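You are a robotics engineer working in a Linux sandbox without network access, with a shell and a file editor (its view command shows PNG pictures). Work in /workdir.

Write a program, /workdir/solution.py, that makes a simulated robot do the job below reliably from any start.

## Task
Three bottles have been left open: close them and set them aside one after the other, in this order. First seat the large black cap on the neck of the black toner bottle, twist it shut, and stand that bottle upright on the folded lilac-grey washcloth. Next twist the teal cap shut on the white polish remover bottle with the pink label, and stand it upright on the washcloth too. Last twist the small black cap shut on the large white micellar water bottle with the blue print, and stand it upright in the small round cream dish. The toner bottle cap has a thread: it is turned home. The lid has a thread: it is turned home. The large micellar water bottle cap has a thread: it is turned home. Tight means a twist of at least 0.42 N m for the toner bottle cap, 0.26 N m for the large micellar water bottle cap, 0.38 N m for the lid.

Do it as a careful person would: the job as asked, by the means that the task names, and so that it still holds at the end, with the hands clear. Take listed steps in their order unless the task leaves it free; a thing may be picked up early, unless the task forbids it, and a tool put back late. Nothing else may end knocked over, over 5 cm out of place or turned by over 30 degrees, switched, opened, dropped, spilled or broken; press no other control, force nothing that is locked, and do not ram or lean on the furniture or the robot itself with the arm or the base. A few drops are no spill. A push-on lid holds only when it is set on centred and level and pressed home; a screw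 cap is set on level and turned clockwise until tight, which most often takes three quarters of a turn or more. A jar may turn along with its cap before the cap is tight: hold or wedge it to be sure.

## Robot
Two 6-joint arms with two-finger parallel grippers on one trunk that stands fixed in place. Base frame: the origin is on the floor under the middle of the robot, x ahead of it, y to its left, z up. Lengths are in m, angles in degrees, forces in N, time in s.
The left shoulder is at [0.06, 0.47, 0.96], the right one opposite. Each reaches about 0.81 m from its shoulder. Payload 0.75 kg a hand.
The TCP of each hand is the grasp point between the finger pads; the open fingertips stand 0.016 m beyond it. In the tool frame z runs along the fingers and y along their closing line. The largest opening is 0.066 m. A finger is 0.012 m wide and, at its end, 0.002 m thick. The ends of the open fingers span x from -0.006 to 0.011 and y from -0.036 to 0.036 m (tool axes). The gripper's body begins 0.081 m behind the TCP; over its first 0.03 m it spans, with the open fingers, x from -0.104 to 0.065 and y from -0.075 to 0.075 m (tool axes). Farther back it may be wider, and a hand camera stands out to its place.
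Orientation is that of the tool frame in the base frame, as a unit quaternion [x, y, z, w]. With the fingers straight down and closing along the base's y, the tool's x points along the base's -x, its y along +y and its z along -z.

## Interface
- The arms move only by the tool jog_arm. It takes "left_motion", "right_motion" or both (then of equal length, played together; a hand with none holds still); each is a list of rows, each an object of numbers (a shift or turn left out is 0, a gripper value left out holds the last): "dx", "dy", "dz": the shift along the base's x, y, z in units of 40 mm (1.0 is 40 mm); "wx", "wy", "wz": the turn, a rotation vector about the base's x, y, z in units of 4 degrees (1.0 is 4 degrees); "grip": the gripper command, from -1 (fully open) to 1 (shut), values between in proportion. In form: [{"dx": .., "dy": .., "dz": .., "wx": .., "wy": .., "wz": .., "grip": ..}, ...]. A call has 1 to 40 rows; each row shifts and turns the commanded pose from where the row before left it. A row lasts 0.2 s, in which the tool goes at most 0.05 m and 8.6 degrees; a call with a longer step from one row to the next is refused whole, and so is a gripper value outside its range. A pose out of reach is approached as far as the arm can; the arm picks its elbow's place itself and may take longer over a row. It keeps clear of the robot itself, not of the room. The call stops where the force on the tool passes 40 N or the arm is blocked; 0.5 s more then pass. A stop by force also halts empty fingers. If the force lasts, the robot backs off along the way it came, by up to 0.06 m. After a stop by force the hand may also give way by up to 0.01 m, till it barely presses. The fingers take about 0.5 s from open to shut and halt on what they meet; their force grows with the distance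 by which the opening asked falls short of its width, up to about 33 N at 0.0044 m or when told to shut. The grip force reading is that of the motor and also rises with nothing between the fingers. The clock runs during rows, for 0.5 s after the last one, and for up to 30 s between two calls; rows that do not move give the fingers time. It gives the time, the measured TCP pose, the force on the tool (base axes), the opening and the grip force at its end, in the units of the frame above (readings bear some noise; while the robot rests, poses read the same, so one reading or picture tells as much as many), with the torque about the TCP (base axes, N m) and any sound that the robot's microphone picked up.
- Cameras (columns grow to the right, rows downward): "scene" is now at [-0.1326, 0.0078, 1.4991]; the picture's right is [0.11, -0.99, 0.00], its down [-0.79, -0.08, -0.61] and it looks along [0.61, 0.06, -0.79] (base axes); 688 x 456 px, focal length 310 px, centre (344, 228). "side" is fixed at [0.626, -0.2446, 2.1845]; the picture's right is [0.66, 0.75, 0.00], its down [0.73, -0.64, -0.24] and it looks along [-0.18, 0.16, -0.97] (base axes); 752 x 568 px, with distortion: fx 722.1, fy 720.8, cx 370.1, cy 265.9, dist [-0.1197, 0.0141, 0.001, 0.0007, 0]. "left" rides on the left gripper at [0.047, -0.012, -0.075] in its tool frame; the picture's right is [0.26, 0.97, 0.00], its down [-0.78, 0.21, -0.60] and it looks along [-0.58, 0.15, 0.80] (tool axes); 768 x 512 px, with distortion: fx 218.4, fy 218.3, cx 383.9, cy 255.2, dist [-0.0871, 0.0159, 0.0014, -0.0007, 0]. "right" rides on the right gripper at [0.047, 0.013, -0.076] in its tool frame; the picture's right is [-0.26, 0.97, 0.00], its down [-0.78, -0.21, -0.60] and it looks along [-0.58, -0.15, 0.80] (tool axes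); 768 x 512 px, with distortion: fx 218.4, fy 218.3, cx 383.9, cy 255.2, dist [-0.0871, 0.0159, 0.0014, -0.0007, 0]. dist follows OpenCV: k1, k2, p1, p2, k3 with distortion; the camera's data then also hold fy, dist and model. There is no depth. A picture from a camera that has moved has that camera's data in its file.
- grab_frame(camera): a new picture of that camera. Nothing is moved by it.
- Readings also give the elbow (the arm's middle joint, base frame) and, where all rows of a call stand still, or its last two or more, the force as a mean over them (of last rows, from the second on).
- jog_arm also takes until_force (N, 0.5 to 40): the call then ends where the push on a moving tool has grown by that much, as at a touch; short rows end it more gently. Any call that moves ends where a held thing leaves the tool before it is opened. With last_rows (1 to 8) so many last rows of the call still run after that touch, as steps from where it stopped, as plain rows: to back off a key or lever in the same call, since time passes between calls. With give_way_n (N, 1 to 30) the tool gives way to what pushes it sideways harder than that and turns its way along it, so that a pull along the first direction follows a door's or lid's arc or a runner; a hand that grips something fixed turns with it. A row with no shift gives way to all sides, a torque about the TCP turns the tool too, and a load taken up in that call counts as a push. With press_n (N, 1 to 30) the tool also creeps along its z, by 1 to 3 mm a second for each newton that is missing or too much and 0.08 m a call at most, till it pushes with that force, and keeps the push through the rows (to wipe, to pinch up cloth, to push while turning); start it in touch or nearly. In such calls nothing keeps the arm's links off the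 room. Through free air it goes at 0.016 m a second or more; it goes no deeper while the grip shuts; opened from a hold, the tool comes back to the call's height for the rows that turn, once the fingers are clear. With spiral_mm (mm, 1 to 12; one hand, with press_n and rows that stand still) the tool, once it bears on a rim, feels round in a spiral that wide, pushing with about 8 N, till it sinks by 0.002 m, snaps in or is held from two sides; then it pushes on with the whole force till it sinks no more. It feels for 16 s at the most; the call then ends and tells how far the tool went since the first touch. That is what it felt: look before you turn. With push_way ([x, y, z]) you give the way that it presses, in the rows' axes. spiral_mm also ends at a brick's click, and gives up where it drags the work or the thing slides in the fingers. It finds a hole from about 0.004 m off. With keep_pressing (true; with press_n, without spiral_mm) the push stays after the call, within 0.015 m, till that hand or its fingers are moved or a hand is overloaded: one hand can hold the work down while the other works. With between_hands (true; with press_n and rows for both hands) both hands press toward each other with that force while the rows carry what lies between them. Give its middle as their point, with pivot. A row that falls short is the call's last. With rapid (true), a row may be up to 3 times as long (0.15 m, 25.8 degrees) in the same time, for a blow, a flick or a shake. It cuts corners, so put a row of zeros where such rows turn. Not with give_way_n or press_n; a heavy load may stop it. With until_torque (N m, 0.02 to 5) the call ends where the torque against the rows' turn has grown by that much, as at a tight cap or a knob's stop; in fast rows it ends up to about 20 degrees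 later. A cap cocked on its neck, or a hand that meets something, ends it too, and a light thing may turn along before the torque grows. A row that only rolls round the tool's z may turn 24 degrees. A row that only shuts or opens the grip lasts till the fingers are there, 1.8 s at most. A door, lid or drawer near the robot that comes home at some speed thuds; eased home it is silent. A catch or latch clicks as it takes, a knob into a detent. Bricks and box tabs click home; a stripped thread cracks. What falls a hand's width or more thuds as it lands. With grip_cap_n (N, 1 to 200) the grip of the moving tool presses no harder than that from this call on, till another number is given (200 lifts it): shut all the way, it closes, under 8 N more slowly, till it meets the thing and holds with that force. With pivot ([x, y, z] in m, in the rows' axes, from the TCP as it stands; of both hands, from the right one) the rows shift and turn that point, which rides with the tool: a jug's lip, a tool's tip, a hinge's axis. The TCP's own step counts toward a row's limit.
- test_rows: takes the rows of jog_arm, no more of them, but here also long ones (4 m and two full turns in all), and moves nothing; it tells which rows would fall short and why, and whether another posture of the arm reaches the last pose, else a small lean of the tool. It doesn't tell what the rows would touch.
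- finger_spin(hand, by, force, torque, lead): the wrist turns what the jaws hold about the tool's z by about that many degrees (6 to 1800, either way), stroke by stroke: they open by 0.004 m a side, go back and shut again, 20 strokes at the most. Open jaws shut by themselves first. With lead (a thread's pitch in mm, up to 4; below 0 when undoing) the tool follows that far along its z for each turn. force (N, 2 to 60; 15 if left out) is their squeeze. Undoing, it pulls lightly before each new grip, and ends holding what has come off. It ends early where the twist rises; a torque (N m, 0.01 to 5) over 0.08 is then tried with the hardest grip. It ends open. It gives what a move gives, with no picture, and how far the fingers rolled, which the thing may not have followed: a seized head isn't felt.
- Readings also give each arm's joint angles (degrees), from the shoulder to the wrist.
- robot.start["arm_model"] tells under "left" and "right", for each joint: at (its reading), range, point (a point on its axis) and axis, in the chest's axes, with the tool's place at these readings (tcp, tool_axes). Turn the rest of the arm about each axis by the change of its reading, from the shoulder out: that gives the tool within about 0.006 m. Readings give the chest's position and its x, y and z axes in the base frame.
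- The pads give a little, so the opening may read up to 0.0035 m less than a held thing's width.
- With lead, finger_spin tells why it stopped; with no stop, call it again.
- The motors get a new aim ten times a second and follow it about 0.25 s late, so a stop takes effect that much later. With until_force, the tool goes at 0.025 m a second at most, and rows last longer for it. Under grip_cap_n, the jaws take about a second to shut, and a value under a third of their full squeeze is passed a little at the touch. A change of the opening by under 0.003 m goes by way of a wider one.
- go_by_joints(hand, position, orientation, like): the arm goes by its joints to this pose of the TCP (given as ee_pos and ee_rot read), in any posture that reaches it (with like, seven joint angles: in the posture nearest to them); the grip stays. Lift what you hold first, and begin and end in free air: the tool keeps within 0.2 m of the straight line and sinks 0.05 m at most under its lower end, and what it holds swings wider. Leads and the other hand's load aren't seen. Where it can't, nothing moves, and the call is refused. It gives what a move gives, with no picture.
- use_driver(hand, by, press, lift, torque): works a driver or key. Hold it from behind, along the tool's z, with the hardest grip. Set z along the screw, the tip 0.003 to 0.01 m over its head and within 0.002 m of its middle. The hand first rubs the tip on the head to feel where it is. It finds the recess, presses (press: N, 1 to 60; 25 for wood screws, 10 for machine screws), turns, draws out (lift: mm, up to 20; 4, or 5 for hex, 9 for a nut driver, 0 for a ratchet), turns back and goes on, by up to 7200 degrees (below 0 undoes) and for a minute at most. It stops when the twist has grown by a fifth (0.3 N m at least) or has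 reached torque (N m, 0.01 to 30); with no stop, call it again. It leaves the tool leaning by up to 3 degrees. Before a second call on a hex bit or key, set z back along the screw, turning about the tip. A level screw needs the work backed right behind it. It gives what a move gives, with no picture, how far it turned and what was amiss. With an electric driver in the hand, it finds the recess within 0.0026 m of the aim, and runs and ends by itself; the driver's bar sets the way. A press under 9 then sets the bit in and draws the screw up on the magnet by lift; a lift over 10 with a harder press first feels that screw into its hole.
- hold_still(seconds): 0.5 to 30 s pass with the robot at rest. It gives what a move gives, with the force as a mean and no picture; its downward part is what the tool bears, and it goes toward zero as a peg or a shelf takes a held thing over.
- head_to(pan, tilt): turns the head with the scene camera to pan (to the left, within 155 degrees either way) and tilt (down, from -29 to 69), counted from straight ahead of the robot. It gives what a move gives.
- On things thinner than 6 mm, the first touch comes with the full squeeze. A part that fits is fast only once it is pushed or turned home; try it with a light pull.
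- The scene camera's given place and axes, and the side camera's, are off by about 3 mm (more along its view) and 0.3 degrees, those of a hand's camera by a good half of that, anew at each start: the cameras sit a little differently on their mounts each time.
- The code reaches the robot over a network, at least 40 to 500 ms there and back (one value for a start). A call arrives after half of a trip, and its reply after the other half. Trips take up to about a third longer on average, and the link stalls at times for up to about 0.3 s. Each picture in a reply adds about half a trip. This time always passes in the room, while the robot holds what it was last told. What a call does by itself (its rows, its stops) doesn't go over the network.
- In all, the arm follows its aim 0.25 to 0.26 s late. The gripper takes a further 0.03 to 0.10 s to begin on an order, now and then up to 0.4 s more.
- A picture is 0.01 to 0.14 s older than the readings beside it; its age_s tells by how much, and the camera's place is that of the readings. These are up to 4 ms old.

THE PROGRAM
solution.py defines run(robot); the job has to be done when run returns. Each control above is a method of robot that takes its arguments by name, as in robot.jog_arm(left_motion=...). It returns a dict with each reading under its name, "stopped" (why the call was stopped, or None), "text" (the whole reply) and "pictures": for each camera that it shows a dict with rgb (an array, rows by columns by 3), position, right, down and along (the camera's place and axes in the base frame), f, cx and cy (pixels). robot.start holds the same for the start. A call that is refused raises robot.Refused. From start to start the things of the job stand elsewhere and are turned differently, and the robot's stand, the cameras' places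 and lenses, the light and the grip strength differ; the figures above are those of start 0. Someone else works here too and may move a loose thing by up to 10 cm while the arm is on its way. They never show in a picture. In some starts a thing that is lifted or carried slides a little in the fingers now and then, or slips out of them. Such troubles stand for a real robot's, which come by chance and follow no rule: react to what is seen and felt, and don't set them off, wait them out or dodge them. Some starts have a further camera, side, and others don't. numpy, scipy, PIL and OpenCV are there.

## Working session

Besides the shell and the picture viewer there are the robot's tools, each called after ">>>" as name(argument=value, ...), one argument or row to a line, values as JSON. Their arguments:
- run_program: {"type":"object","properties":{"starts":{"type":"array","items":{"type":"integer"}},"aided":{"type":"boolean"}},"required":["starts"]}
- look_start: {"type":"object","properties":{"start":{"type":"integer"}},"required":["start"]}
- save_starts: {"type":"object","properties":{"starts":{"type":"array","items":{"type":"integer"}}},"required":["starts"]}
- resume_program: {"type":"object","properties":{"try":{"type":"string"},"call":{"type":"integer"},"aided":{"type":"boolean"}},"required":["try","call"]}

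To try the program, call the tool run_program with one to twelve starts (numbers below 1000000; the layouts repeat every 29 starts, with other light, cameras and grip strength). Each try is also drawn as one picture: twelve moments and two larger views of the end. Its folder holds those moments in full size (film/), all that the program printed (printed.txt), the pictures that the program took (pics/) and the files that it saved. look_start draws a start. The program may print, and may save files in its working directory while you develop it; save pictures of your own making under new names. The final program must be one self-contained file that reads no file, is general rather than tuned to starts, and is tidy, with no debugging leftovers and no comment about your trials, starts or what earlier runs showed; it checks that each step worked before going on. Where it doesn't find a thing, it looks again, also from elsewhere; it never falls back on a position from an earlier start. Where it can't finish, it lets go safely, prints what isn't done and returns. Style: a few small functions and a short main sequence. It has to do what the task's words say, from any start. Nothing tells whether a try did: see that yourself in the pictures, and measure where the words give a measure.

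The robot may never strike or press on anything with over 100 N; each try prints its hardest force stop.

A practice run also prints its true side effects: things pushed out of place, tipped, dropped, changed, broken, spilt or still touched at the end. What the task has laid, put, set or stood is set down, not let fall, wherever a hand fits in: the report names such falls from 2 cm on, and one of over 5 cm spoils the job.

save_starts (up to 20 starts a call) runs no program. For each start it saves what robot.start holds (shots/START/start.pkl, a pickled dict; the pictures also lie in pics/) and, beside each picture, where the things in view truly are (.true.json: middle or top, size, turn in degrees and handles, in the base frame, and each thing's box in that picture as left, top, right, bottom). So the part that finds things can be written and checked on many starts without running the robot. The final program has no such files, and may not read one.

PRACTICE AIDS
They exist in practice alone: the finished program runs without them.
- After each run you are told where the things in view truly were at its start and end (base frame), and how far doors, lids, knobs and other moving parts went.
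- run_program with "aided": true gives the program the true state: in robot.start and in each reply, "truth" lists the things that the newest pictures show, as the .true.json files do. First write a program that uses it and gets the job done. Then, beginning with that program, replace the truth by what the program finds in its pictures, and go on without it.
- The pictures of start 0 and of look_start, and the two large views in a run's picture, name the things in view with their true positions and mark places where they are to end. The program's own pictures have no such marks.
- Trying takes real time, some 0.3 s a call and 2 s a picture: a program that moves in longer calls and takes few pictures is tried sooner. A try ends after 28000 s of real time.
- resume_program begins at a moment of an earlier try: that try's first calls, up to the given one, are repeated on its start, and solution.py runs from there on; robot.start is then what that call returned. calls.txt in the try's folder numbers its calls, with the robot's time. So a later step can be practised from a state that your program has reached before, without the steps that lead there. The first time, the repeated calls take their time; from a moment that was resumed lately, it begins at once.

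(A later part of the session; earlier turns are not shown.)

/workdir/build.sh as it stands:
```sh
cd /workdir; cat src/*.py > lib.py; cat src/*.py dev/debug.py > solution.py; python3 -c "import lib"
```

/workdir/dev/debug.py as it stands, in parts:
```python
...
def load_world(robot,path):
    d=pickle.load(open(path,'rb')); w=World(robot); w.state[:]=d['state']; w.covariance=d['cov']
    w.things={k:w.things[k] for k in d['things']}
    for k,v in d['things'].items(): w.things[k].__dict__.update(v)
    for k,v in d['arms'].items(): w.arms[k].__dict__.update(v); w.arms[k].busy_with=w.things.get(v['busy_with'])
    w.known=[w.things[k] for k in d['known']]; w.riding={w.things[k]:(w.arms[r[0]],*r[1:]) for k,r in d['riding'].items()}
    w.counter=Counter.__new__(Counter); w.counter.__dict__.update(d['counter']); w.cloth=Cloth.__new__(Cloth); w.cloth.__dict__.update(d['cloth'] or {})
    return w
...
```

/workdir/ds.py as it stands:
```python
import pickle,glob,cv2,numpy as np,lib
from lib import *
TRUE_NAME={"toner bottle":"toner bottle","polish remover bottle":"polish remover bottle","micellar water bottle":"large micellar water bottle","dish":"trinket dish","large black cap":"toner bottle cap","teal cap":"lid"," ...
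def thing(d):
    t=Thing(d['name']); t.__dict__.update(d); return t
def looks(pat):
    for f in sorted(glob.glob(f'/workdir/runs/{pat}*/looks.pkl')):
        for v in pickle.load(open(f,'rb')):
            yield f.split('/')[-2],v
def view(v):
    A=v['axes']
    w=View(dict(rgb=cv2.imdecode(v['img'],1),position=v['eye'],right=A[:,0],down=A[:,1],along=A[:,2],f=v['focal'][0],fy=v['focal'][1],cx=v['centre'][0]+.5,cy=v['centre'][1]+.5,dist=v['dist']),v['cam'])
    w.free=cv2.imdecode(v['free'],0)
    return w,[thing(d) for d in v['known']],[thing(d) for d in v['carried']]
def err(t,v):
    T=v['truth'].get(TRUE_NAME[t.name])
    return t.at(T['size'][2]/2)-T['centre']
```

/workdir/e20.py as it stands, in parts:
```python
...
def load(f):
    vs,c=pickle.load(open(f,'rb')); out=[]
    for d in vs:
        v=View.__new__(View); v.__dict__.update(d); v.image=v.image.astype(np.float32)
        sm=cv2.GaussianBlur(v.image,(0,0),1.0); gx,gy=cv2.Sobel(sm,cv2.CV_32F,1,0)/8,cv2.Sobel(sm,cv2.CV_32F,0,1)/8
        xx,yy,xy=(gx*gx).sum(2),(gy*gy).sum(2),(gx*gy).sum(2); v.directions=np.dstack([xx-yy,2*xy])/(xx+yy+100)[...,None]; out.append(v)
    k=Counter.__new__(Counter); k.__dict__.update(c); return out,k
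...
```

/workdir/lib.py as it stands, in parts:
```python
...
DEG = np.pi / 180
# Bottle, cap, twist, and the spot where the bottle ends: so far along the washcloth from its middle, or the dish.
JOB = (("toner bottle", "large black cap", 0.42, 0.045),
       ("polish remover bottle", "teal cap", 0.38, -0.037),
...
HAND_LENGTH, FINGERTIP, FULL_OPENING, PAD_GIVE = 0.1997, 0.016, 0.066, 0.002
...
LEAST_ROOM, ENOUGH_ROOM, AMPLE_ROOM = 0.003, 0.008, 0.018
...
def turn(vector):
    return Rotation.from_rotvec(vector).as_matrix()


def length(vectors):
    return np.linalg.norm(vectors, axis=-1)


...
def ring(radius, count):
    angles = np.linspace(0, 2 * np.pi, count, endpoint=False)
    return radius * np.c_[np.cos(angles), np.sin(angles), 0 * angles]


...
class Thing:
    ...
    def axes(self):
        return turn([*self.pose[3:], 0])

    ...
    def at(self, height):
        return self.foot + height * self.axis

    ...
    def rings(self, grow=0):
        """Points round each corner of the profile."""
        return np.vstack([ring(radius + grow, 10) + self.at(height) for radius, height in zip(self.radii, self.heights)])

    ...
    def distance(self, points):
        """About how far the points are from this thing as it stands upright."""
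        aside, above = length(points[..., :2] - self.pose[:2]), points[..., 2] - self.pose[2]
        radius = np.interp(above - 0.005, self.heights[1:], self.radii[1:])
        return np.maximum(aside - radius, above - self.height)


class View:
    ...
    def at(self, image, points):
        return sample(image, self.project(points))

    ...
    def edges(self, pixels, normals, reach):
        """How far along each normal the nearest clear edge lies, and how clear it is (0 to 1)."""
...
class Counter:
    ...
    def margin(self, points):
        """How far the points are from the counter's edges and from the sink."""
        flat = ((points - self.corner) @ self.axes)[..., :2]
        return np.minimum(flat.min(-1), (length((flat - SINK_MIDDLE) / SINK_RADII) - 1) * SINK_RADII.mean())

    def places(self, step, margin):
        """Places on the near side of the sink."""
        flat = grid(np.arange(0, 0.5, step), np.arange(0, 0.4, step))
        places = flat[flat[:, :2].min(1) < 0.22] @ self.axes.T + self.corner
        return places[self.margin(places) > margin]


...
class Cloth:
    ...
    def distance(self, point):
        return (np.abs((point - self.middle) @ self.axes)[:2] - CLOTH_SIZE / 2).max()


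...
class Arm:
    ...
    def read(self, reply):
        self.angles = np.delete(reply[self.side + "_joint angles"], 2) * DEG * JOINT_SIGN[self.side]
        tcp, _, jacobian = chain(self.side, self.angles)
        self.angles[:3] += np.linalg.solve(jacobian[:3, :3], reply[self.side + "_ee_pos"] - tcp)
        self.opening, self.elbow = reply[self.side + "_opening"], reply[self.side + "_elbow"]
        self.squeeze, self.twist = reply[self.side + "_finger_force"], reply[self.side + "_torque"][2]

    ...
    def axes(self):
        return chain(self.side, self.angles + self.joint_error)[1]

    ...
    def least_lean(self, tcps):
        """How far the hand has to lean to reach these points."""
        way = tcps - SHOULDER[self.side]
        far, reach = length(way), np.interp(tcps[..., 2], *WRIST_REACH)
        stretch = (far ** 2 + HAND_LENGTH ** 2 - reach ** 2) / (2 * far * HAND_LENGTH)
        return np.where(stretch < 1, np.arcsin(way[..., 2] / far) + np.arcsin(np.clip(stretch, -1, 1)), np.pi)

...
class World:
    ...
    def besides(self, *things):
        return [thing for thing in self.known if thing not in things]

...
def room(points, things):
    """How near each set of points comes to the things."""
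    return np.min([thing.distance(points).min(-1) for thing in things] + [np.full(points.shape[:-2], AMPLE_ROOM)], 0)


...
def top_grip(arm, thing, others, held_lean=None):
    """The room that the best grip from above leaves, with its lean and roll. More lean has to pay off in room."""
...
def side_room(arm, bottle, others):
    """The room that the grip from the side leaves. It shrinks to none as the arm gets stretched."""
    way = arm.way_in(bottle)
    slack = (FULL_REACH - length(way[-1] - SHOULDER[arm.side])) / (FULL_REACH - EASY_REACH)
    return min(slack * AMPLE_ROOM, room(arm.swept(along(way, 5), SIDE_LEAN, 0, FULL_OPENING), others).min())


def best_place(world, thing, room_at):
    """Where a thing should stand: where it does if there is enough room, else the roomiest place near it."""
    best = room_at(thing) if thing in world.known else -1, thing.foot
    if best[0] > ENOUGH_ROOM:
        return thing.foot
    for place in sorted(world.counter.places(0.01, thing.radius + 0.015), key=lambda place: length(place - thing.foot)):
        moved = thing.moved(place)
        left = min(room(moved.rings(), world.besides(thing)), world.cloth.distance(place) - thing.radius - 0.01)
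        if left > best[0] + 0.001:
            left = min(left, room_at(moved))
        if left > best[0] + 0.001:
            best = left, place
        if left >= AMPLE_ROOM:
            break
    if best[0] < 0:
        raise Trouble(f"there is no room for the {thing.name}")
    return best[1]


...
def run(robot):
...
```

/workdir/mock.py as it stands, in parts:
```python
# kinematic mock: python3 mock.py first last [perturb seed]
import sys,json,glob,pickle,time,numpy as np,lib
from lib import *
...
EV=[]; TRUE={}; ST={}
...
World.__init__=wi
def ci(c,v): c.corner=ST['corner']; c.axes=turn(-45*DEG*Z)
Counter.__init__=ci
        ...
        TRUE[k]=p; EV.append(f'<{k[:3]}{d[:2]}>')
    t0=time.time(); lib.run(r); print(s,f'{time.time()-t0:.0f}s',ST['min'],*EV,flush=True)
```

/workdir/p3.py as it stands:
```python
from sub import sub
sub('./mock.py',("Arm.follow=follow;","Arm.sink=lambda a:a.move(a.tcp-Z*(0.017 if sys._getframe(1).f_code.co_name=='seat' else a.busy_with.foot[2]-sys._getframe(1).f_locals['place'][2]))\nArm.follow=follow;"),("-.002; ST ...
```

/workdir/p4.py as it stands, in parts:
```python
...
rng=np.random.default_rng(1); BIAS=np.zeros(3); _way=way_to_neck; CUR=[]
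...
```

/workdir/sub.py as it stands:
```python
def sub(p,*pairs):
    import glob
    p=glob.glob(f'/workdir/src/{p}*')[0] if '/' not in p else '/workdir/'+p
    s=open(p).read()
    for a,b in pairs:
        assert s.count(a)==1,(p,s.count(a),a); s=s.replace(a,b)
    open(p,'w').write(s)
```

```bash
cd /workdir && python3 ends.py 037 2; cat ends.py; cat src/20_thing.py
```

```text
# python3 ends.py RUN [k] : the k-th last right-hand picture of each try of a run
import sys,glob,cv2,numpy as np
k=int(sys.argv[2]) if len(sys.argv)>2 else 3
ims=[]
for d in sorted(glob.glob(f'runs/{sys.argv[1]}*')):
    f=sorted(glob.glob(d+'/pics/*_right.png'))[-k]; im=cv2.imread(f)[0:330,130:630]
    im=cv2.resize(im,(500,330)); cv2.putText(im,d.split('/')[-1],(4,14),0,.5,(0,255,255),1); ims.append(im)
while len(ims)%3: ims.append(ims[0]*0)
cv2.imwrite('v.png',np.vstack([np.hstack(ims[i:i+3]) for i in range(0,len(ims),3)]))
class Thing:
    """A solid of revolution. Its pose is the middle of its foot and its tilt about x and y."""

    def __init__(self, name):
        kind = THINGS[name]
        self.name, self.marks, self.bore, self.grip_height = name, kind["marks"], kind["bore"] / 1000, kind["grip"] / 1000
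        self.radii, self.heights = np.array(kind["profile"]).T / 1000
        self.radius, self.height = self.radii.max(), self.heights[-1]
        self.mouth = kind.get("mouth", 1000 * self.height) / 1000
        self.pose, self.closed = np.zeros(5), False

    def put(self, foot, axis=Z):
        self.pose[:] = *foot, *(unit(np.cross(Z, axis)) * np.arccos(np.clip(axis[2], -1, 1)))[:2]

    def moved(self, foot):
        """A copy that stands upright at foot."""
        twin = copy.copy(self)
        twin.pose = np.r_[foot, 0, 0]
        return twin

    def wear(self, cap):
        """Make the tight cap a part of this bottle."""
        edge = self.mouth - HOME_DEPTH
        heights = np.r_[self.heights[self.heights < edge - 0.001], edge - 0.0001]
        self.radii = np.r_[np.interp(heights, self.heights, self.radii), cap.radii]
        self.heights, self.height = np.r_[heights, edge + cap.heights], edge + cap.height
        self.marks = self.marks[:2] + [(colour, radius, 1000 * edge + height) for colour, radius, height in cap.marks]
        self.bore, self.closed = 0, True

    @property
    def foot(self):
        return self.pose[:3].copy()

    @property
    def axes(self):
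        return turn([*self.pose[3:], 0])

    @property
    def axis(self):
        return self.axes[:, 2]

    def at(self, height):
        return self.foot + height * self.axis

    def held_between(self, opening):
        """The least and the greatest height at which fingers with this opening can be holding it."""
        heights = np.arange(0.005, self.height, 0.001)
        misfit = np.abs(2 * np.interp(heights, self.heights, self.radii) - PAD_GIVE - opening)
        heights = heights[misfit < misfit.min() + 0.003]
        return np.array([heights.min(), heights.max() + FINGERTIP])

    def rings(self, grow=0):
        """Points round each corner of the profile."""
        return np.vstack([ring(radius + grow, 10) + self.at(height) for radius, height in zip(self.radii, self.heights)])

    def outline(self, eye, step=0.002):
        """Points and tangents of the silhouette and of the top rim, as seen from eye."""
        eye = (eye - self.foot) @ self.axes
        radii, heights = np.r_[0, self.radii, 0], np.r_[0, self.heights, self.height]
        rise, spread = np.diff(heights), np.diff(radii)
        facing = -spread * (eye[2] - heights[:-1]) - rise * radii[:-1]
        points, tangents = [], []
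        for i in range(1, len(radii) - 1):
            around = ring(1, max(40, int(2 * np.pi * radii[i] / step)))
            below, above = (rise[k] * (around @ eye) + facing[k] > 0 for k in (i - 1, i))
            around = around[below | above if i == len(radii) - 2 else below != above]
            points.append(around * radii[i] + heights[i] * Z)
            tangents.append(np.cross(Z, around))
            limit = rise[i] * length(eye[:2])
            if abs(facing[i]) < limit:
                for angle in np.arctan2(eye[1], eye[0]) + np.array([1, -1]) * np.arccos(-facing[i] / limit):
                    out = np.array([np.cos(angle), np.sin(angle), 0])
                    slope = spread[i] * out + rise[i] * Z
                    count = max(1, int(rise[i] / step))
                    points.append(radii[i] * out + heights[i] * Z + np.outer((np.arange(count) + 0.5) / count, slope))
                    tangents.append(np.tile(unit(slope), (count, 1)))
        if self.bore and eye[2] > self.height:
            around = ring(1, max(40, int(2 * np.pi * self.bore / step)))
            points.append(around * self.bore + self.height * Z)
            tangents.append(np.cross(Z, around))
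        return np.vstack(points) @ self.axes.T + self.foot, np.vstack(tangents) @ self.axes.T

    def hides(self, points, eye, grow):
        """Which of the points lie behind this thing."""
        start = (points - self.foot) @ self.axes
        ray = (eye - points) @ self.axes + 1e-9
        nearest = -(start[:, :2] * ray[:, :2]).sum(1) / (ray[:, :2] ** 2).sum(1)
        along = np.c_[nearest, (self.heights - start[:, 2:]) / ray[:, 2:]]
        probe = start[:, None] + along[..., None] * ray[:, None]
        inside = length(probe[..., :2]) < np.interp(probe[..., 2], self.heights, self.radii) + grow
        inside &= np.abs(probe[..., 2] - self.height / 2) < self.height / 2 + 1e-6
        return (inside & (along > 0.003) & (along < 1)).any(1)

    def distance(self, points):
        """About how far the points are from this thing as it stands upright."""
        aside, above = length(points[..., :2] - self.pose[:2]), points[..., 2] - self.pose[2]
        radius = np.interp(above - 0.005, self.heights[1:], self.radii[1:])
        return np.maximum(aside - radius, above - self.height)
```

View /workdir/v.png

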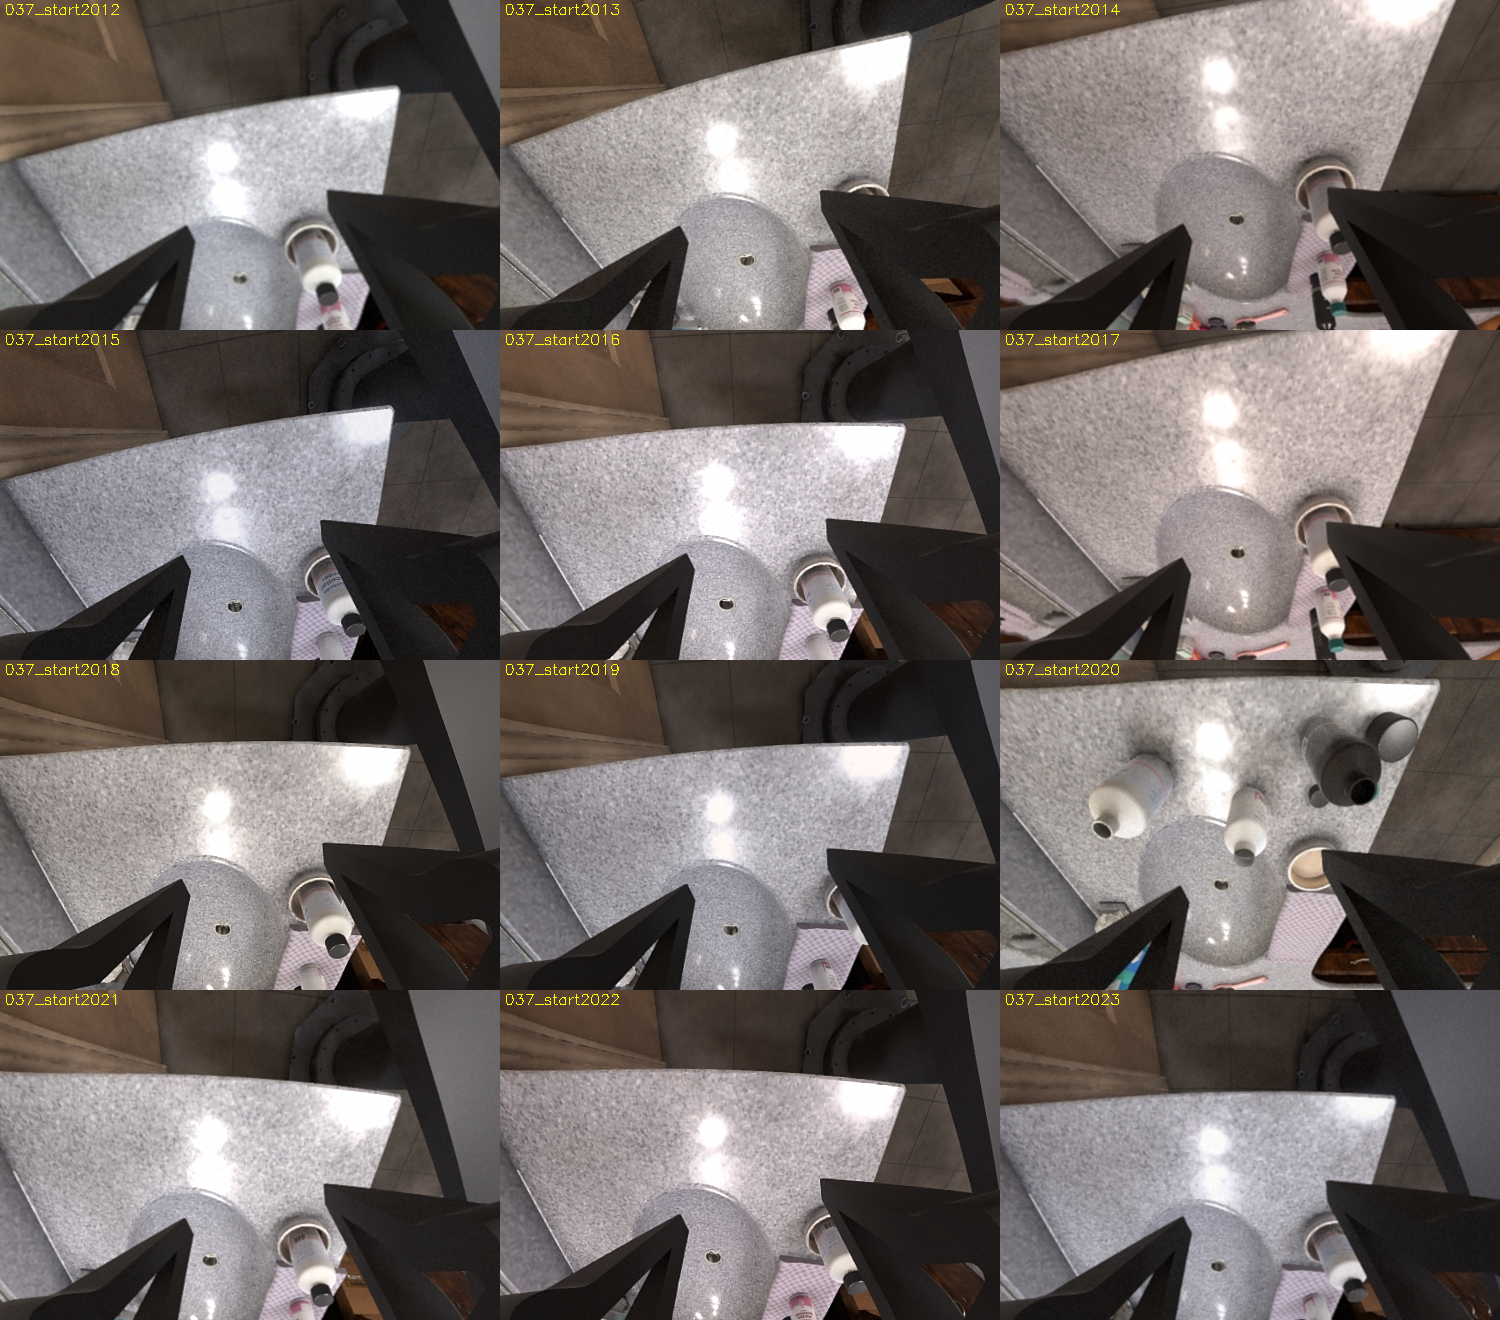

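```bash
cd /workdir && tail -45 dev/debug.py; ls runs/037_start2020 runs/037_start2020/pics | head -30; cat runs/037_start2020/printed.txt | head -20
```

```text
    q0=self.angles.copy(); c0=self.command.copy(); _follow(self,path)
    LOG.append((NCALL[0],self.side,q0,c0,np.array(path),self.angles.copy(),touching,self.opening))
    say('     miss',mm(self.tcp-chain(self.side,path[-1]+self.joint_error)[0]),((self.angles-path[-1])/DEG).round(2))
Arm.follow=follow
_search=search
def search(views,counter,thing,others):
    r=_search(views,counter,thing,others); say('  SEARCH',thing.name,len(views),round(r[0],3),r[1],error_of(thing.moved(r[1])))
    if len(views)>1: pickle.dump(([{k:(v.astype(np.uint8) if k=='image' else v) for k,v in w.__dict__.items() if k!='directions'} for w in views],counter.__dict__),open(f'views_{NCALL[0]:03d}.pkl','wb'))
    return r
LOST=[]
def save_world(w):
    d=dict(state=w.state,cov=w.covariance,arms={k:{x:(y.name if isinstance(y,Thing) else y) for x,y in a.__dict__.items() if x not in('robot','other','joint_error')} for k,a in w.arms.items()},things={k:{x:y for x,y in t.__dict__.items() if x!='pose'} for k,t in w.things.items()},known=[t.name for t in w.known],riding={t.name:(r[0].side,*r[1:]) for t,r in w.riding.items()},counter=w.counter.__dict__,cloth=w.cloth and w.cloth.__dict__)
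    pickle.dump(d,open(f'world_{NCALL[0]:03d}.pkl','wb'))
def load_world(robot,path):
    d=pickle.load(open(path,'rb')); w=World(robot); w.state[:]=d['state']; w.covariance=d['cov']
    w.things={k:w.things[k] for k in d['things']}
    for k,v in d['things'].items(): w.things[k].__dict__.update(v)
    for k,v in d['arms'].items(): w.arms[k].__dict__.update(v); w.arms[k].busy_with=w.things.get(v['busy_with'])
    w.known=[w.things[k] for k in d['known']]; w.riding={w.things[k]:(w.arms[r[0]],*r[1:]) for k,r in d['riding'].items()}
    w.counter=Counter.__new__(Counter); w.counter.__dict__.update(d['counter']); w.cloth=Cloth.__new__(Cloth); w.cloth.__dict__.update(d['cloth'] or {})
    return w
def traced(f):
    @functools.wraps(f)
    def g(*a,**k):
        ts=[x for x in a if isinstance(x,Thing)] or [x.busy_with for x in a if isinstance(x,Arm) and x.busy_with]
        say(f'>> {f.__name__} #{NCALL[0]}',*[t.name for t in ts])
        if f.__name__ in ('seat','stand','work_on','free_hands'): save_world(a[0])
        try: r=f(*a,**k)
        except Trouble as e:
            say(f'!! {f.__name__} #{NCALL[0]}',e)
            if f.__name__=='survey':
                LOST.append(1)
                if len(LOST)>1: raise RuntimeError('lost')
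            raise
        say(f'<< {f.__name__} #{NCALL[0]}','' if r is None else str(r).replace('\n',''),*[f'| {t.name[:3]} {t.foot} {error_of(t)}' for t in ts])
        return r
    return g
for _n in 'survey hold pick_up let_go set_down carry bring fetch_cap seat tighten stand work_place route find_cloth free_hands put_away work_on feel_for_neck close pick_place free_place'.split():
    if _n in globals(): globals()[_n]=traced(globals()[_n])
_run=run
def run(robot):
    try: _run(Spy(robot))
    except Exception: say(traceback.format_exc()); print('CRASH',traceback.format_exc()[-150:])
    pickle.dump([dict(v,known=[t.__dict__ for t in v['known']],carried=[t.__dict__ for t in v['carried']]) for v in VIEWS],open('looks.pkl','wb'))
    pickle.dump(LOG,open('moves.pkl','wb'))
runs/037_start2020:
calls.txt
film
film.png
pics
printed.txt
solution.py

runs/037_start2020/pics:
000_left.json
000_left.png
000_right.json
000_right.png
000_scene.json
000_scene.png
000_side.json
000_side.png
006_scene.json
006_scene.png
010_scene.json
010_scene.png
013_right.json
013_right.png
015_right.json
015_right.png
018_right.json
018_right.png
022_scene.json
022_scene.png
025_right.json
Trouble: there is no room for the toner bottle
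Trouble: there is no room for the toner bottle
Trouble: there is no room for the toner bottle
Trouble: there is no room for the toner bottle
Trouble: there is no room for the toner bottle
Trouble: there is no room for the toner bottle
Trouble: there is no room for the toner bottle
Trouble: there is no room for the toner bottle
Trouble: there is no room for the toner bottle
Trouble: there is no room for the toner bottle
Trouble: there is no room for the toner bottle
Trouble: there is no room for the toner bottle
Trouble: there is no room for the toner bottle
Trouble: there is no room for the toner bottle
Not done: the toner bottle is not closed
Not done: the polish remover bottle is not closed
Not done: the micellar water bottle is not closed
```

```bash
cd /workdir && sh build.sh && echo "ROUNDS=1" >> solution.py
```

```text
(no output)
```

>>> run_program(
  starts=[2020],
  aided=true,
)

```text
start 2020: the program ran to its end; ended at 37 s after 16 calls; force stops 0; side effects: none; picture: runs/038_start2020/film.png
truly, at the start (base frame, m): toner bottle middle [0.397, -0.086, 0.898], turned -90.0 degrees; washcloth middle [0.625, 0.212, 0.825], its own corners [[0.689, 0.357, 0.823], [0.474, 0.177, 0.823], [0.476, 0.171, 0.829], [0.691, 0.351, 0.829]], 53% lying open; polish remover bottle middle [0.508, -0.088, 0.886], turned 178.0 degrees; large micellar water bottle middle [0.57, -0.201, 0.887], turned -3.0 degrees; trinket dish middle [0.496, 0.048, 0.837], turned -123.0 degrees; toner bottle cap middle [0.339, -0.042, 0.84], turned -135.0 degrees; lid middle [0.382, 0.0, 0.829], turned -135.0 degrees; large micellar water bottle cap middle [0.431, -0.035, 0.829], turned -135.0 degrees; door knob middle [0.605, -0.555, 0.977], turned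 to -0.0 degrees (shut 0.0, open 50.0)
truly, at the end (base frame, m): toner bottle middle [0.397, -0.086, 0.898], turned -90.0 degrees; washcloth middle [0.625, 0.212, 0.825], its own corners [[0.689, 0.357, 0.823], [0.474, 0.177, 0.823], [0.476, 0.171, 0.829], [0.691, 0.351, 0.829]], 53% lying open; polish remover bottle middle [0.508, -0.088, 0.886], turned 178.0 degrees; large micellar water bottle middle [0.57, -0.201, 0.887], turned -3.0 degrees; trinket dish middle [0.496, 0.048, 0.837], turned -123.0 degrees; toner bottle cap middle [0.339, -0.042, 0.84], turned -135.0 degrees; door knob middle [0.605, -0.555, 0.977], turned to -0.0 degrees (shut 0.0, open 50.0)
truly, parts that move: door knob turns from 0 (shut) to 50 (open) degrees: -0 at the start, -0 to -0 on the way, -0 at the end; cold tap turns from 0 (shut) to 120 (open) degrees: 0 at the start, 0 to 0 on the way, 0 at the end; latch bolt slides from 0 (shut) to 13 (open) mm: -0 at the start, -0 to -0 on the way, -0 at the end
Trouble: there is no room for the toner bottle
Not done: the toner bottle is not closed
Not done: the polish remover bottle is not closed
Not done: the micellar water bottle is not closed
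```

```bash
cd /workdir && ls runs/038_start2020; grep -v "miss\|^#.*s R\|^#.*s L" runs/038_start2020/log.txt | cut -c1-220
cat > d1.py <<'E'
import sys,glob,pickle,numpy as np,lib
from lib import *
np.set_printoptions(precision=3,suppress=True,linewidth=200)
src=open('dev/debug.py').read()
exec(src[src.index('def load_world'):src.index('def traced')])
class R: start=pickle.load(open('shots/19/start.pkl','rb'))
w=load_world(R,sorted(glob.glob(sys.argv[1]+'/world_*.pkl'))[-1])
print('corner',w.counter.corner,np.degrees(np.arctan2(w.counter.axes[1,0],w.counter.axes[0,0])))
for t in w.known: print(t.name,t.foot)
bottle,cap=w.things['toner bottle'],w.things['large black cap']
right, others = w.right, w.besides(bottle, cap)
print(top_grip(right, bottle, w.besides(bottle)),top_grip(right,cap,others,0))
lean = top_grip(right, bottle, w.besides(bottle))[1]
for place in [bottle.foot,*w.counter.places(0.01,bottle.radius+0.005)]:
    moved=bottle.moved(place); top = moved.at(moved.mouth + 0.02)
    ll=right.least_lean(top + cap.grip_height * Z)/DEG
    sr=side_room(w.left, moved, others)
    r0=room(moved.rings(), w.besides(bottle))
    if ll<6 and sr>-0.003 and r0>0:
        print(place,f'm {w.counter.margin(place)*1e3:.0f} r0 {r0*1e3:.0f} lean {ll:.1f} side {sr*1e3:.0f} ring {room(np.r_[ring(0.04, 20) + top - 0.03 * Z, ring(0.08, 40) + top + 0.03 * Z], others)*1e3:.0f} cap {top_grip(right, cap, others + [moved], 0)[0]*1e3:.0f} set {top_grip(right, moved, w.besides(bottle), lean)[0]*1e3:.0f}')
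E
python3 d1.py runs/038_start2020
```

```text
calls.txt
film
film.png
fit_008_scene.jpg
fit_010_right.jpg
fit_012_right.jpg
fit_014_right.jpg
log.txt
looks.pkl
moves.pkl
pics
printed.txt
solution.py
views_014.pkl
world_005.pkl
world_014.pkl
#1 1s head_topan=-5 tilt=50 p [0.349, -0.23, 1.0829] F [-2.7, -1.8, -2.9] T [-0.01, -0.1, -0.02] o 0.0661 0.1 q [0.2, 95.7, 39.5]
#4 10s go_by_joints p [0.4996, 0.4697, 1.0334] F [1.3, -0.8, 7.7] T [-0.03, 0.36, -0.01] o 0.0661 0.1 q [0.2, -33.6, -0.2]
  SEARCH toner bottle 1 0.509 [ 0.3964 -0.0846  0.82  ] err[-0.6  1.4 -0. ] yaw -90 tilt 0 z[0.82, 0.976]
  SEARCH dish 1 0.417 [0.4914 0.0524 0.82  ] err[-4.6  4.4 -0.5] yaw -123 tilt 0 z[0.82, 0.853]
  SEARCH teal cap 1 0.354 [0.3806 0.004  0.82  ] err[-1.4  4.   0. ] yaw -135 tilt 0 z[0.82, 0.838] (at #2)
  SEARCH large black cap 1 0.439 [ 0.3354 -0.04    0.82  ] err[-3.6  2.   0. ] yaw -135 tilt 0 z[0.82, 0.86]
  SEARCH small black cap 1 0.427 [ 0.4286 -0.0325  0.82  ] err[-2.4  2.5  0. ] yaw -135 tilt 0 z[0.82, 0.838] (at #2)
  SEARCH micellar water bottle 1 0.163 [ 0.568  -0.1954  0.82  ] err[-2.   5.6  0. ] yaw -3 tilt 0 z[0.82, 0.954]
  SEARCH polish remover bottle 1 0.069 [ 0.5068 -0.085   0.82  ] err[-1.2  3.   0.5] yaw 178 tilt 0 z[0.82, 0.953]
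>> free_hands #5
<< free_hands #7 
>> survey #7
#8 LOOK scene shift [-0.2  0.   0.4] [-0.  0.  0.] ton=0.79 dis=0.73 tea=0.68 lar=0.84 sma=0.86
#10 LOOK right shift [-1.2  4.   0.1] [ 0.1 -0.7  0. ] ton=0.65 dis=0.80 tea=0.89 lar=0.89 sma=0.95 [ 0.6  0.2 -0.3 -0.6 -0.4  0.5] [ 1.5 -0.5 -0.5]
#12 LOOK right shift [ 0.4 -1.2  0.8] [0.1 0.1 0.3] ton=0.64 dis=0.76 lar=0.89 sma=0.95 [ 0.4  0.2 -0.3 -0.3 -0.3  0. ] [ 1.  -0.5  0.5]
#14 LOOK right shift [0.2 0.5 0.3] [ 0.1 -0.1 -0.2] dis=0.85 sma=0.98 [ 0.4  0.1 -0.4 -0.4 -0.4  0.2] [ 1.  -0.5  0.5]
  SEARCH micellar water bottle 4 0.153 [ 0.5702 -0.1974  0.82  ] err[0.2 3.6 0. ] yaw -3 tilt 0 z[0.82, 0.954]
  SEARCH polish remover bottle 4 0.186 [ 0.509  -0.0871  0.82  ] err[1.  0.9 0.5] yaw 178 tilt 0 z[0.82, 0.953]
<< survey #14 
>> work_on #14
>> bring #14 large black cap toner bottle
>> pick_place #14 large black cap toner bottle
<< pick_place #14 [ 0.3387 -0.0413  0.82  ] | lar [ 0.3387 -0.0413  0.82  ] err[-0.3  0.7 -0. ] yaw -135 tilt 0 z[0.82, 0.86] | ton [ 0.3972 -0.0853  0.82  ] err[ 0.2  0.7 -0. ] yaw -90 tilt 0 z[0.82, 0.976]
<< bring #14  | lar [ 0.3387 -0.0413  0.82  ] err[-0.3  0.7 -0. ] yaw -135 tilt 0 z[0.82, 0.86] | ton [ 0.3972 -0.0853  0.82  ] err[ 0.2  0.7 -0. ] yaw -90 tilt 0 z[0.82, 0.976]
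>> bring #14 toner bottle large black cap
>> work_place #14 toner bottle large black cap
!! work_place #14 there is no room for the toner bottle
!! bring #14 there is no room for the toner bottle
!! work_on #14 there is no room for the toner bottle
>> free_hands #14
<< free_hands #16 
corner [ 0.276 -0.04   0.82 ] -43.0
toner bottle [ 0.397 -0.085  0.82 ]
dish [0.495 0.05  0.82 ]
teal cap [0.381 0.001 0.82 ]
large black cap [ 0.339 -0.041  0.82 ]
small black cap [ 0.431 -0.034  0.82 ]
micellar water bottle [ 0.571 -0.199  0.82 ]
polish remover bottle [ 0.508 -0.087  0.82 ]
(np.float64(0.018), 0, np.float64(0.0)) (np.float64(0.018), 0, np.float64(0.0))
[ 0.397 -0.085  0.82 ] m 49 r0 18 lean 2.8 side 18 ring 18 cap 11 set 18
[ 0.362 -0.079  0.82 ] m 30 r0 4 lean -2.3 side 18 ring 18 cap -10 set 18
[ 0.37  -0.086  0.82 ] m 30 r0 14 lean -2.5 side 18 ring 18 cap -3 set 18
[ 0.377 -0.093  0.82 ] m 30 r0 18 lean -2.7 side 18 ring 18 cap 4 set 18
[ 0.384 -0.1    0.82 ] m 30 r0 18 lean -2.8 side 18 ring 18 cap 11 set 18
[ 0.392 -0.107  0.82 ] m 30 r0 18 lean -2.9 side 18 ring 18 cap 17 set 18
[ 0.399 -0.114  0.82 ] m 30 r0 18 lean -2.9 side 18 ring 18 cap 18 set 18
[ 0.406 -0.12   0.82 ] m 30 r0 18 lean -2.8 side 18 ring 18 cap 18 set 18
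[ 0.413 -0.127  0.82 ] m 30 r0 18 lean -2.7 side 18 ring 18 cap 18 set 18
[ 0.421 -0.134  0.82 ] m 30 r0 18 lean -2.5 side 17 ring 18 cap 18 set 18
[ 0.428 -0.141  0.82 ] m 30 r0 18 lean -2.3 side 14 ring 18 cap 18 set 18
[ 0.435 -0.148  0.82 ] m 30 r0 18 lean -2.0 side 11 ring 18 cap 18 set 18
[ 0.443 -0.154  0.82 ] m 30 r0 18 lean -1.6 side 6 ring 18 cap 18 set 18
[ 0.45  -0.161  0.82 ] m 30 r0 18 lean -1.2 side -2 ring 18 cap 18 set 18
[ 0.369 -0.072  0.82 ] m 40 r0 2 lean 0.6 side 18 ring 18 cap -11 set 18
[ 0.376 -0.079  0.82 ] m 40 r0 12 lean 0.4 side 18 ring 18 cap -2 set 18
[ 0.384 -0.086  0.82 ] m 40 r0 18 lean 0.2 side 18 ring 18 cap 6 set 18
[ 0.391 -0.093  0.82 ] m 40 r0 18 lean 0.1 side 18 ring 18 cap 14 set 18
[ 0.398 -0.099  0.82 ] m 40 r0 18 lean 0.0 side 18 ring 18 cap 16 set 18
[ 0.406 -0.106  0.82 ] m 40 r0 18 lean 0.0 side 18 ring 18 cap 16 set 18
[ 0.413 -0.113  0.82 ] m 40 r0 18 lean 0.1 side 18 ring 18 cap 18 set 18
[ 0.42 -0.12  0.82] m 40 r0 18 lean 0.2 side 18 ring 18 cap 18 set 18
[ 0.428 -0.127  0.82 ] m 40 r0 18 lean 0.4 side 17 ring 18 cap 18 set 18
[ 0.435 -0.134  0.82 ] m 40 r0 18 lean 0.6 side 15 ring 18 cap 18 set 18
[ 0.442 -0.14   0.82 ] m 40 r0 18 lean 0.9 side 11 ring 18 cap 18 set 18
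[ 0.45  -0.147  0.82 ] m 40 r0 18 lean 1.2 side 2 ring 18 cap 18 set 18
[ 0.376 -0.065  0.82 ] m 50 r0 3 lean 3.4 side 18 ring 18 cap -9 set 18
[ 0.383 -0.072  0.82 ] m 50 r0 12 lean 3.2 side 18 ring 18 cap -1 set 18
[ 0.391 -0.078  0.82 ] m 50 r0 18 lean 3.0 side 18 ring 18 cap 2 set 18
[ 0.398 -0.085  0.82 ] m 50 r0 18 lean 2.9 side 18 ring 18 cap 11 set 18
[ 0.405 -0.092  0.82 ] m 50 r0 18 lean 2.9 side 18 ring 18 cap 16 set 18
[ 0.412 -0.099  0.82 ] m 50 r0 18 lean 2.9 side 18 ring 18 cap 16 set 18
[ 0.42  -0.106  0.82 ] m 50 r0 18 lean 2.9 side 18 ring 18 cap 18 set 18
[ 0.427 -0.113  0.82 ] m 50 r0 18 lean 3.0 side 18 ring 18 cap 18 set 18
[ 0.434 -0.119  0.82 ] m 50 r0 18 lean 3.2 side 15 ring 18 cap 18 set 18
[ 0.442 -0.126  0.82 ] m 50 r0 18 lean 3.4 side 9 ring 18 cap 18 set 18
[ 0.449 -0.133  0.82 ] m 50 r0 18 lean 3.7 side 4 ring 18 cap 18 set 18
[ 0.456 -0.14   0.82 ] m 50 r0 18 lean 4.0 side -2 ring 18 cap 18 set -1000
[ 0.39  -0.064  0.82 ] m 60 r0 15 lean 6.0 side 18 ring 18 cap -2 set -1000
[ 0.397 -0.071  0.82 ] m 60 r0 16 lean 5.8 side 18 ring 18 cap 7 set -1000
[ 0.405 -0.078  0.82 ] m 60 r0 17 lean 5.7 side 18 ring 18 cap 9 set -1000
[ 0.412 -0.085  0.82 ] m 60 r0 18 lean 5.6 side 18 ring 18 cap 12 set -1000
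[ 0.419 -0.092  0.82 ] m 60 r0 18 lean 5.6 side 18 ring 18 cap 16 set -1000
[ 0.427 -0.098  0.82 ] m 60 r0 18 lean 5.7 side 18 ring 18 cap 18 set -1000
[ 0.434 -0.105  0.82 ] m 60 r0 18 lean 5.8 side 13 ring 18 cap 18 set -1000
[ 0.441 -0.112  0.82 ] m 60 r0 18 lean 5.9 side 8 ring 18 cap 18 set -1000
```

```bash
cd /workdir && cat sub.py && python3 - <<'E'
from sub import sub
sub('60',
('''    for place in sorted(world.counter.places(0.01, thing.radius + 0.015), key=lambda place: length(place - thing.foot)):
        moved = thing.moved(place)
        left = min(room(moved.rings(), world.besides(thing)), world.cloth.distance(place) - thing.radius - 0.01)
''','''    for place in sorted(world.counter.places(0.01, thing.radius), key=lambda place: length(place - thing.foot)):
        moved = thing.moved(place)
        left = min(room(moved.rings(), world.besides(thing)), standing_room(world, moved))
'''),
('''def best_place(''','''def standing_room(world, thing):
    """The room between a thing and the washcloth or the counter's edges. It shrinks fast near an edge."""
    return min(world.cloth.distance(thing.foot) - thing.radius - 0.01,
               2 * (world.counter.margin(thing.foot) - thing.radius - 0.006))


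def best_place('''),
('''        top = moved.at(moved.mouth + 0.02)
        if cap and right.least_lean(top + cap.grip_height * Z) > 0:
            return -1
        rooms = [side_room(world.left, moved, others)]
        if cap:
            rooms.append(room(np.r_[ring(0.04, 20) + top - 0.03 * Z, ring(0.08, 40) + top + 0.03 * Z], others))
''','''        mouth = moved.at(moved.mouth)
        spare_reach = -HAND_LENGTH * right.least_lean(mouth + cap.grip_height * Z) if cap else AMPLE_ROOM
        if spare_reach < 0:
            return -1
        rooms = [spare_reach, side_room(world.left, moved, others)]
        if cap:
            rooms.append(room(np.r_[ring(0.04, 20) + mouth - 0.01 * Z, ring(0.08, 40) + mouth + 0.05 * Z], others))
'''))
sub('./mock.py',
("def ci(c,v): c.corner=ST['corner']; c.axes=turn(-45*DEG*Z)","def ci(c,v): c.corner=ST['corner']; c.axes=turn((-45+ST.get('da',0))*DEG*Z)"),
("    t0=time.time(); lib.run(r)","""    if os.environ.get('OFF'):
        sc,sd=map(float,os.environ['OFF'].split(',')); rng=np.random.default_rng(s+1000*int(sd)); a=rng.uniform(0,6.28); d=sc*np.array([np.cos(a),np.sin(a),0]) if sd>0 else sc*np.array([np.cos(-sd*DEG),np.sin(-sd*DEG),0])
        for k in TRUE: TRUE[k]=TRUE[k]+d+rng.normal(0,.001,3)*[1,1,0]
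        ST['corner']=ST['corner']+d+rng.normal(0,.003,3)*[1,1,0]; ST['cloth']=ST['cloth']+d; ST['da']=rng.choice([-2,0,0,2]); EV.append(f'off{d[:2]}')
    t0=time.time(); lib.run(r)""".replace("s+1000*int(sd)","s+1000*abs(int(sd))")),
("import sys,json","import os,sys,json"))
E
sh build.sh
python3 - <<'E'
import json,glob,numpy as np
rows=[]
for s in range(29):
    T={}
    for f in glob.glob(f'/workdir/shots/{s}/pics/*.true.json'):
        d=json.load(open(f)); d=d if isinstance(d,list) else d.get('things',d)
        for t in d: T[t['name']]=t
    c=np.array(T['toner bottle cap']['centre'][:2])+[-.06,-.002]
    rows.append((round((c-[.06,-.47])@[.7071,.7071],3),s,c.round(3).tolist()))
for r in sorted(rows): print(*r,end=' | ')
E
export OMP_NUM_THREADS=1
(OFF=0.01,-45 python3 mock.py 0 28 > m1.txt &  OFF=0.01,1 python3 mock.py 0 28 > m2.txt; wait); echo; grep -c . m1.txt m2.txt; grep Trouble m1.txt m2.txt | cut -c1-300
```

```text
def sub(p,*pairs):
    import glob
    p=glob.glob(f'/workdir/src/{p}*')[0] if '/' not in p else '/workdir/'+p
    s=open(p).read()
    for a,b in pairs:
        assert s.count(a)==1,(p,s.count(a),a); s=s.replace(a,b)
    open(p,'w').write(s)
0.356 2 [0.209, -0.115] | 0.356 4 [0.209, -0.115] | 0.356 7 [0.209, -0.115] | 0.356 10 [0.209, -0.115] | 0.356 11 [0.244, -0.15] | 0.356 14 [0.244, -0.15] | 0.356 22 [0.209, -0.115] | 0.356 28 [0.209, -0.115] | 0.406 0 [0.244, -0.08] | 0.406 1 [0.279, -0.115] | 0.406 3 [0.244, -0.08] | 0.406 5 [0.279, -0.115] | 0.406 6 [0.244, -0.08] | 0.406 8 [0.244, -0.08] | 0.406 9 [0.244, -0.08] | 0.406 12 [0.279, -0.115] | 0.406 15 [0.244, -0.08] | 0.406 18 [0.244, -0.08] | 0.406 21 [0.244, -0.08] | 0.406 23 [0.244, -0.08] | 0.406 24 [0.279, -0.115] | 0.406 26 [0.244, -0.08] | 0.407 17 [0.209, -0.044] | 0.407 20 [0.209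, -0.044] | 0.456 13 [0.315, -0.08] | 0.456 16 [0.315, -0.08] | 0.456 19 [0.279, -0.044] | 0.456 25 [0.244, -0.009] | 0.456 27 [0.279, -0.044] | 
m1.txt:29
m2.txt:29
```

```bash
cd /workdir && grep -h "^13 \|^16 \|^19 \|^25 \|^27 " m1.txt m2.txt | cut -c1-260; sort -t'(' -k2 m1.txt m2.txt | head -4 | cut -c1-200
export OMP_NUM_THREADS=1
run(){ for k in $1; do for s in 13 16 19 25 27; do OFF=0.006,$k python3 mock.py $s $s; done; done; }
(run "2 3 4 5" > mx0.txt & run "6 7 8 9" > mx1.txt; wait); grep -c . mx0.txt mx1.txt; grep Trouble mx0.txt mx1.txt | cut -c1-300;  sort -t'(' -k2 mx0.txt mx1.txt | head -4 | cut -c1-200
```

```text
13 14s (0.009, 'right', 'mic', 'fetch_cap') off[0.007 0.007] lar(L0,18) l439^60 pol(L12,18) r83^40 tea(L0,18) l354^60 sma(L12,18) r27^40 mic(L24,18) r288^40 sma(L0,9) l167^60
16 10s (0.01, 'right', 'mic', 'clasp') off[0.007 0.007] lar(L0,18) l451^60 pol(L12,18) r72^40 tea(L0,18) l342^60 sma(L12,18) r24^40 mic(L12,18) r250^40 sma(L0,10) l181^60
19 9s (0.011, 'right', 'tea', 'settle') off[0.007 0.007] ton(L12,18) r12^40 lar(L0,11) l430^60 pol(L24,18) r90^40 tea(L0,18) l358^60 sma(L12,18) r30^40 mic(L24,18) r141^40 sma(L0,18) l187^60
25 9s (0.005, 'right', 'sma', 'settle') off[0.007 0.007] lar(L0,18) l446^60 tea(L12,7) r41^40 pol(L24,18) r72^40 tea(L0,18) l367^40!4 sma(L12,18) r32^40 mic(L12,18) r159^40 sma(L0,18) l212^60
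27 11s (0.005, 'right', 'sma', 'settle') off[0.007 0.007] ton(L0,18) r21^40 lar(L0,10) l433^60 tea(L12,7) r33^40 pol(L12,18) r47^40 tea(L0,18) l353^40!14 sma(L12,18) r21^40 mic(L0,18) r101^40 sma(L0,18) l191^60
13 13s (0.011, 'right', 'mic', 'settle') off[ 0.003 -0.01 ] lar(L0,17) l440^60 pol(L12,18) r85^40 tea(L0,16) l355^60 mic(L24,18) r223^40 sma(L0,12) l167^60
16 10s (0.008, 'right', 'mic', 'settle') off[0.001 0.01 ] lar(L0,18) l449^60 pol(L12,18) r74^40 tea(L0,18) l340^60 sma(L12,18) r22^40 mic(L12,18) r240^40 sma(L0,8) l167^60
19 11s (0.003, 'right', 'sma', 'settle') off[0.002 0.01 ] ton(L12,18) r9^40 lar(L0,14) l428^60 tea(L12,6) r31^40 pol(L24,18) r86^40 tea(L0,18) l357^60 sma(L12,18) r30^40 mic(L24,18) r146^40 sma(L0,14) l194^60
25 10s (0.016, 'right', 'sma', 'settle') off[ 0.004 -0.009] lar(L0,18) l446^60 pol(L24,18) r74^40 tea(L0,17) l362^40 mic(L0,18) r171^40 sma(L0,18) l205^60
27 10s (0.007, 'right', 'ton', 'fetch_cap') off[0.01  0.002] lar(L0,7) l450^60 pol(L12,18) r45^40 tea(L0,18) l349^40!13 sma(L12,18) r22^40 mic(L0,18) r108^40 sma(L0,18) l185^60
19 11s (0.003, 'right', 'sma', 'settle') off[0.002 0.01 ] ton(L12,18) r9^40 lar(L0,14) l428^60 tea(L12,6) r31^40 pol(L24,18) r86^40 tea(L0,18) l357^60 sma(L12,18) r30^40 mic(L24,18) r146^40 sma(L0,14)
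25 9s (0.005, 'right', 'sma', 'settle') off[0.007 0.007] lar(L0,18) l446^60 tea(L12,7) r41^40 pol(L24,18) r72^40 tea(L0,18) l367^40!4 sma(L12,18) r32^40 mic(L12,18) r159^40 sma(L0,18) l212^60
27 11s (0.005, 'right', 'sma', 'settle') off[0.007 0.007] ton(L0,18) r21^40 lar(L0,10) l433^60 tea(L12,7) r33^40 pol(L12,18) r47^40 tea(L0,18) l353^40!14 sma(L12,18) r21^40 mic(L0,18) r101^40 sma(L0,1
27 10s (0.007, 'right', 'ton', 'fetch_cap') off[0.01  0.002] lar(L0,7) l450^60 pol(L12,18) r45^40 tea(L0,18) l349^40!13 sma(L12,18) r22^40 mic(L0,18) r108^40 sma(L0,18) l185^60
mx0.txt:20
mx1.txt:20
27 12s (0.004, 'left', 'pol', 'settle') off[0.006 0.   ] ton(L0,18) r28^40 lar(L0,13) l427^60 pol(L12,18) r49^40 tea(L0,18) l353^40!12 mic(L0,18) r112^40!15 sma(L0,18) l179^60
25 9s (0.004, 'right', 'sma', 'settle') off[ 0.004 -0.004] lar(L0,18) l445^60 tea(L12,6) r29^40 pol(L24,18) r69^40 tea(L0,18) l357^40!2 sma(L12,18) r25^40 mic(L12,18) r166^40 sma(L0,18) l207^60
25 10s (0.006, 'right', 'sma', 'settle') off[ 0.004 -0.004] lar(L0,18) l447^60 tea(L12,7) r33^40 pol(L24,18) r68^40 tea(L0,18) l351^40!2 sma(L12,18) r25^40 mic(L12,18) r169^40 sma(L0,18) l205^60
25 10s (0.006, 'right', 'sma', 'settle') off[-0.     0.006] lar(L0,18) l445^60 tea(L12,6) r36^40 pol(L24,18) r74^40 tea(L0,18) l369^40!2 sma(L12,18) r25^40 mic(L12,18) r147^40 sma(L0,18) l219^60
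```

```bash
cd /workdir && export OMP_NUM_THREADS=1
((OFF=0.005,11 python3 mock.py 0 28 21; OFF=0.005,12 python3 mock.py 0 28 22; OFF=0.005,13 python3 mock.py 0 28 23) > mx0.txt & (OFF=0.005,14 python3 mock.py 1400 1485) > mx1.txt; wait); grep -c . mx0.txt mx1.txt; grep Trouble mx0.txt mx1.txt | cut -c1-330;  sort -t'(' -k2 mx0.txt mx1.txt | head -6 | cut -c1-200
```

```text
Still running in the background as job /tmp/bash_jobs.1000/e114eb0e3a03 (pid 11795).
```

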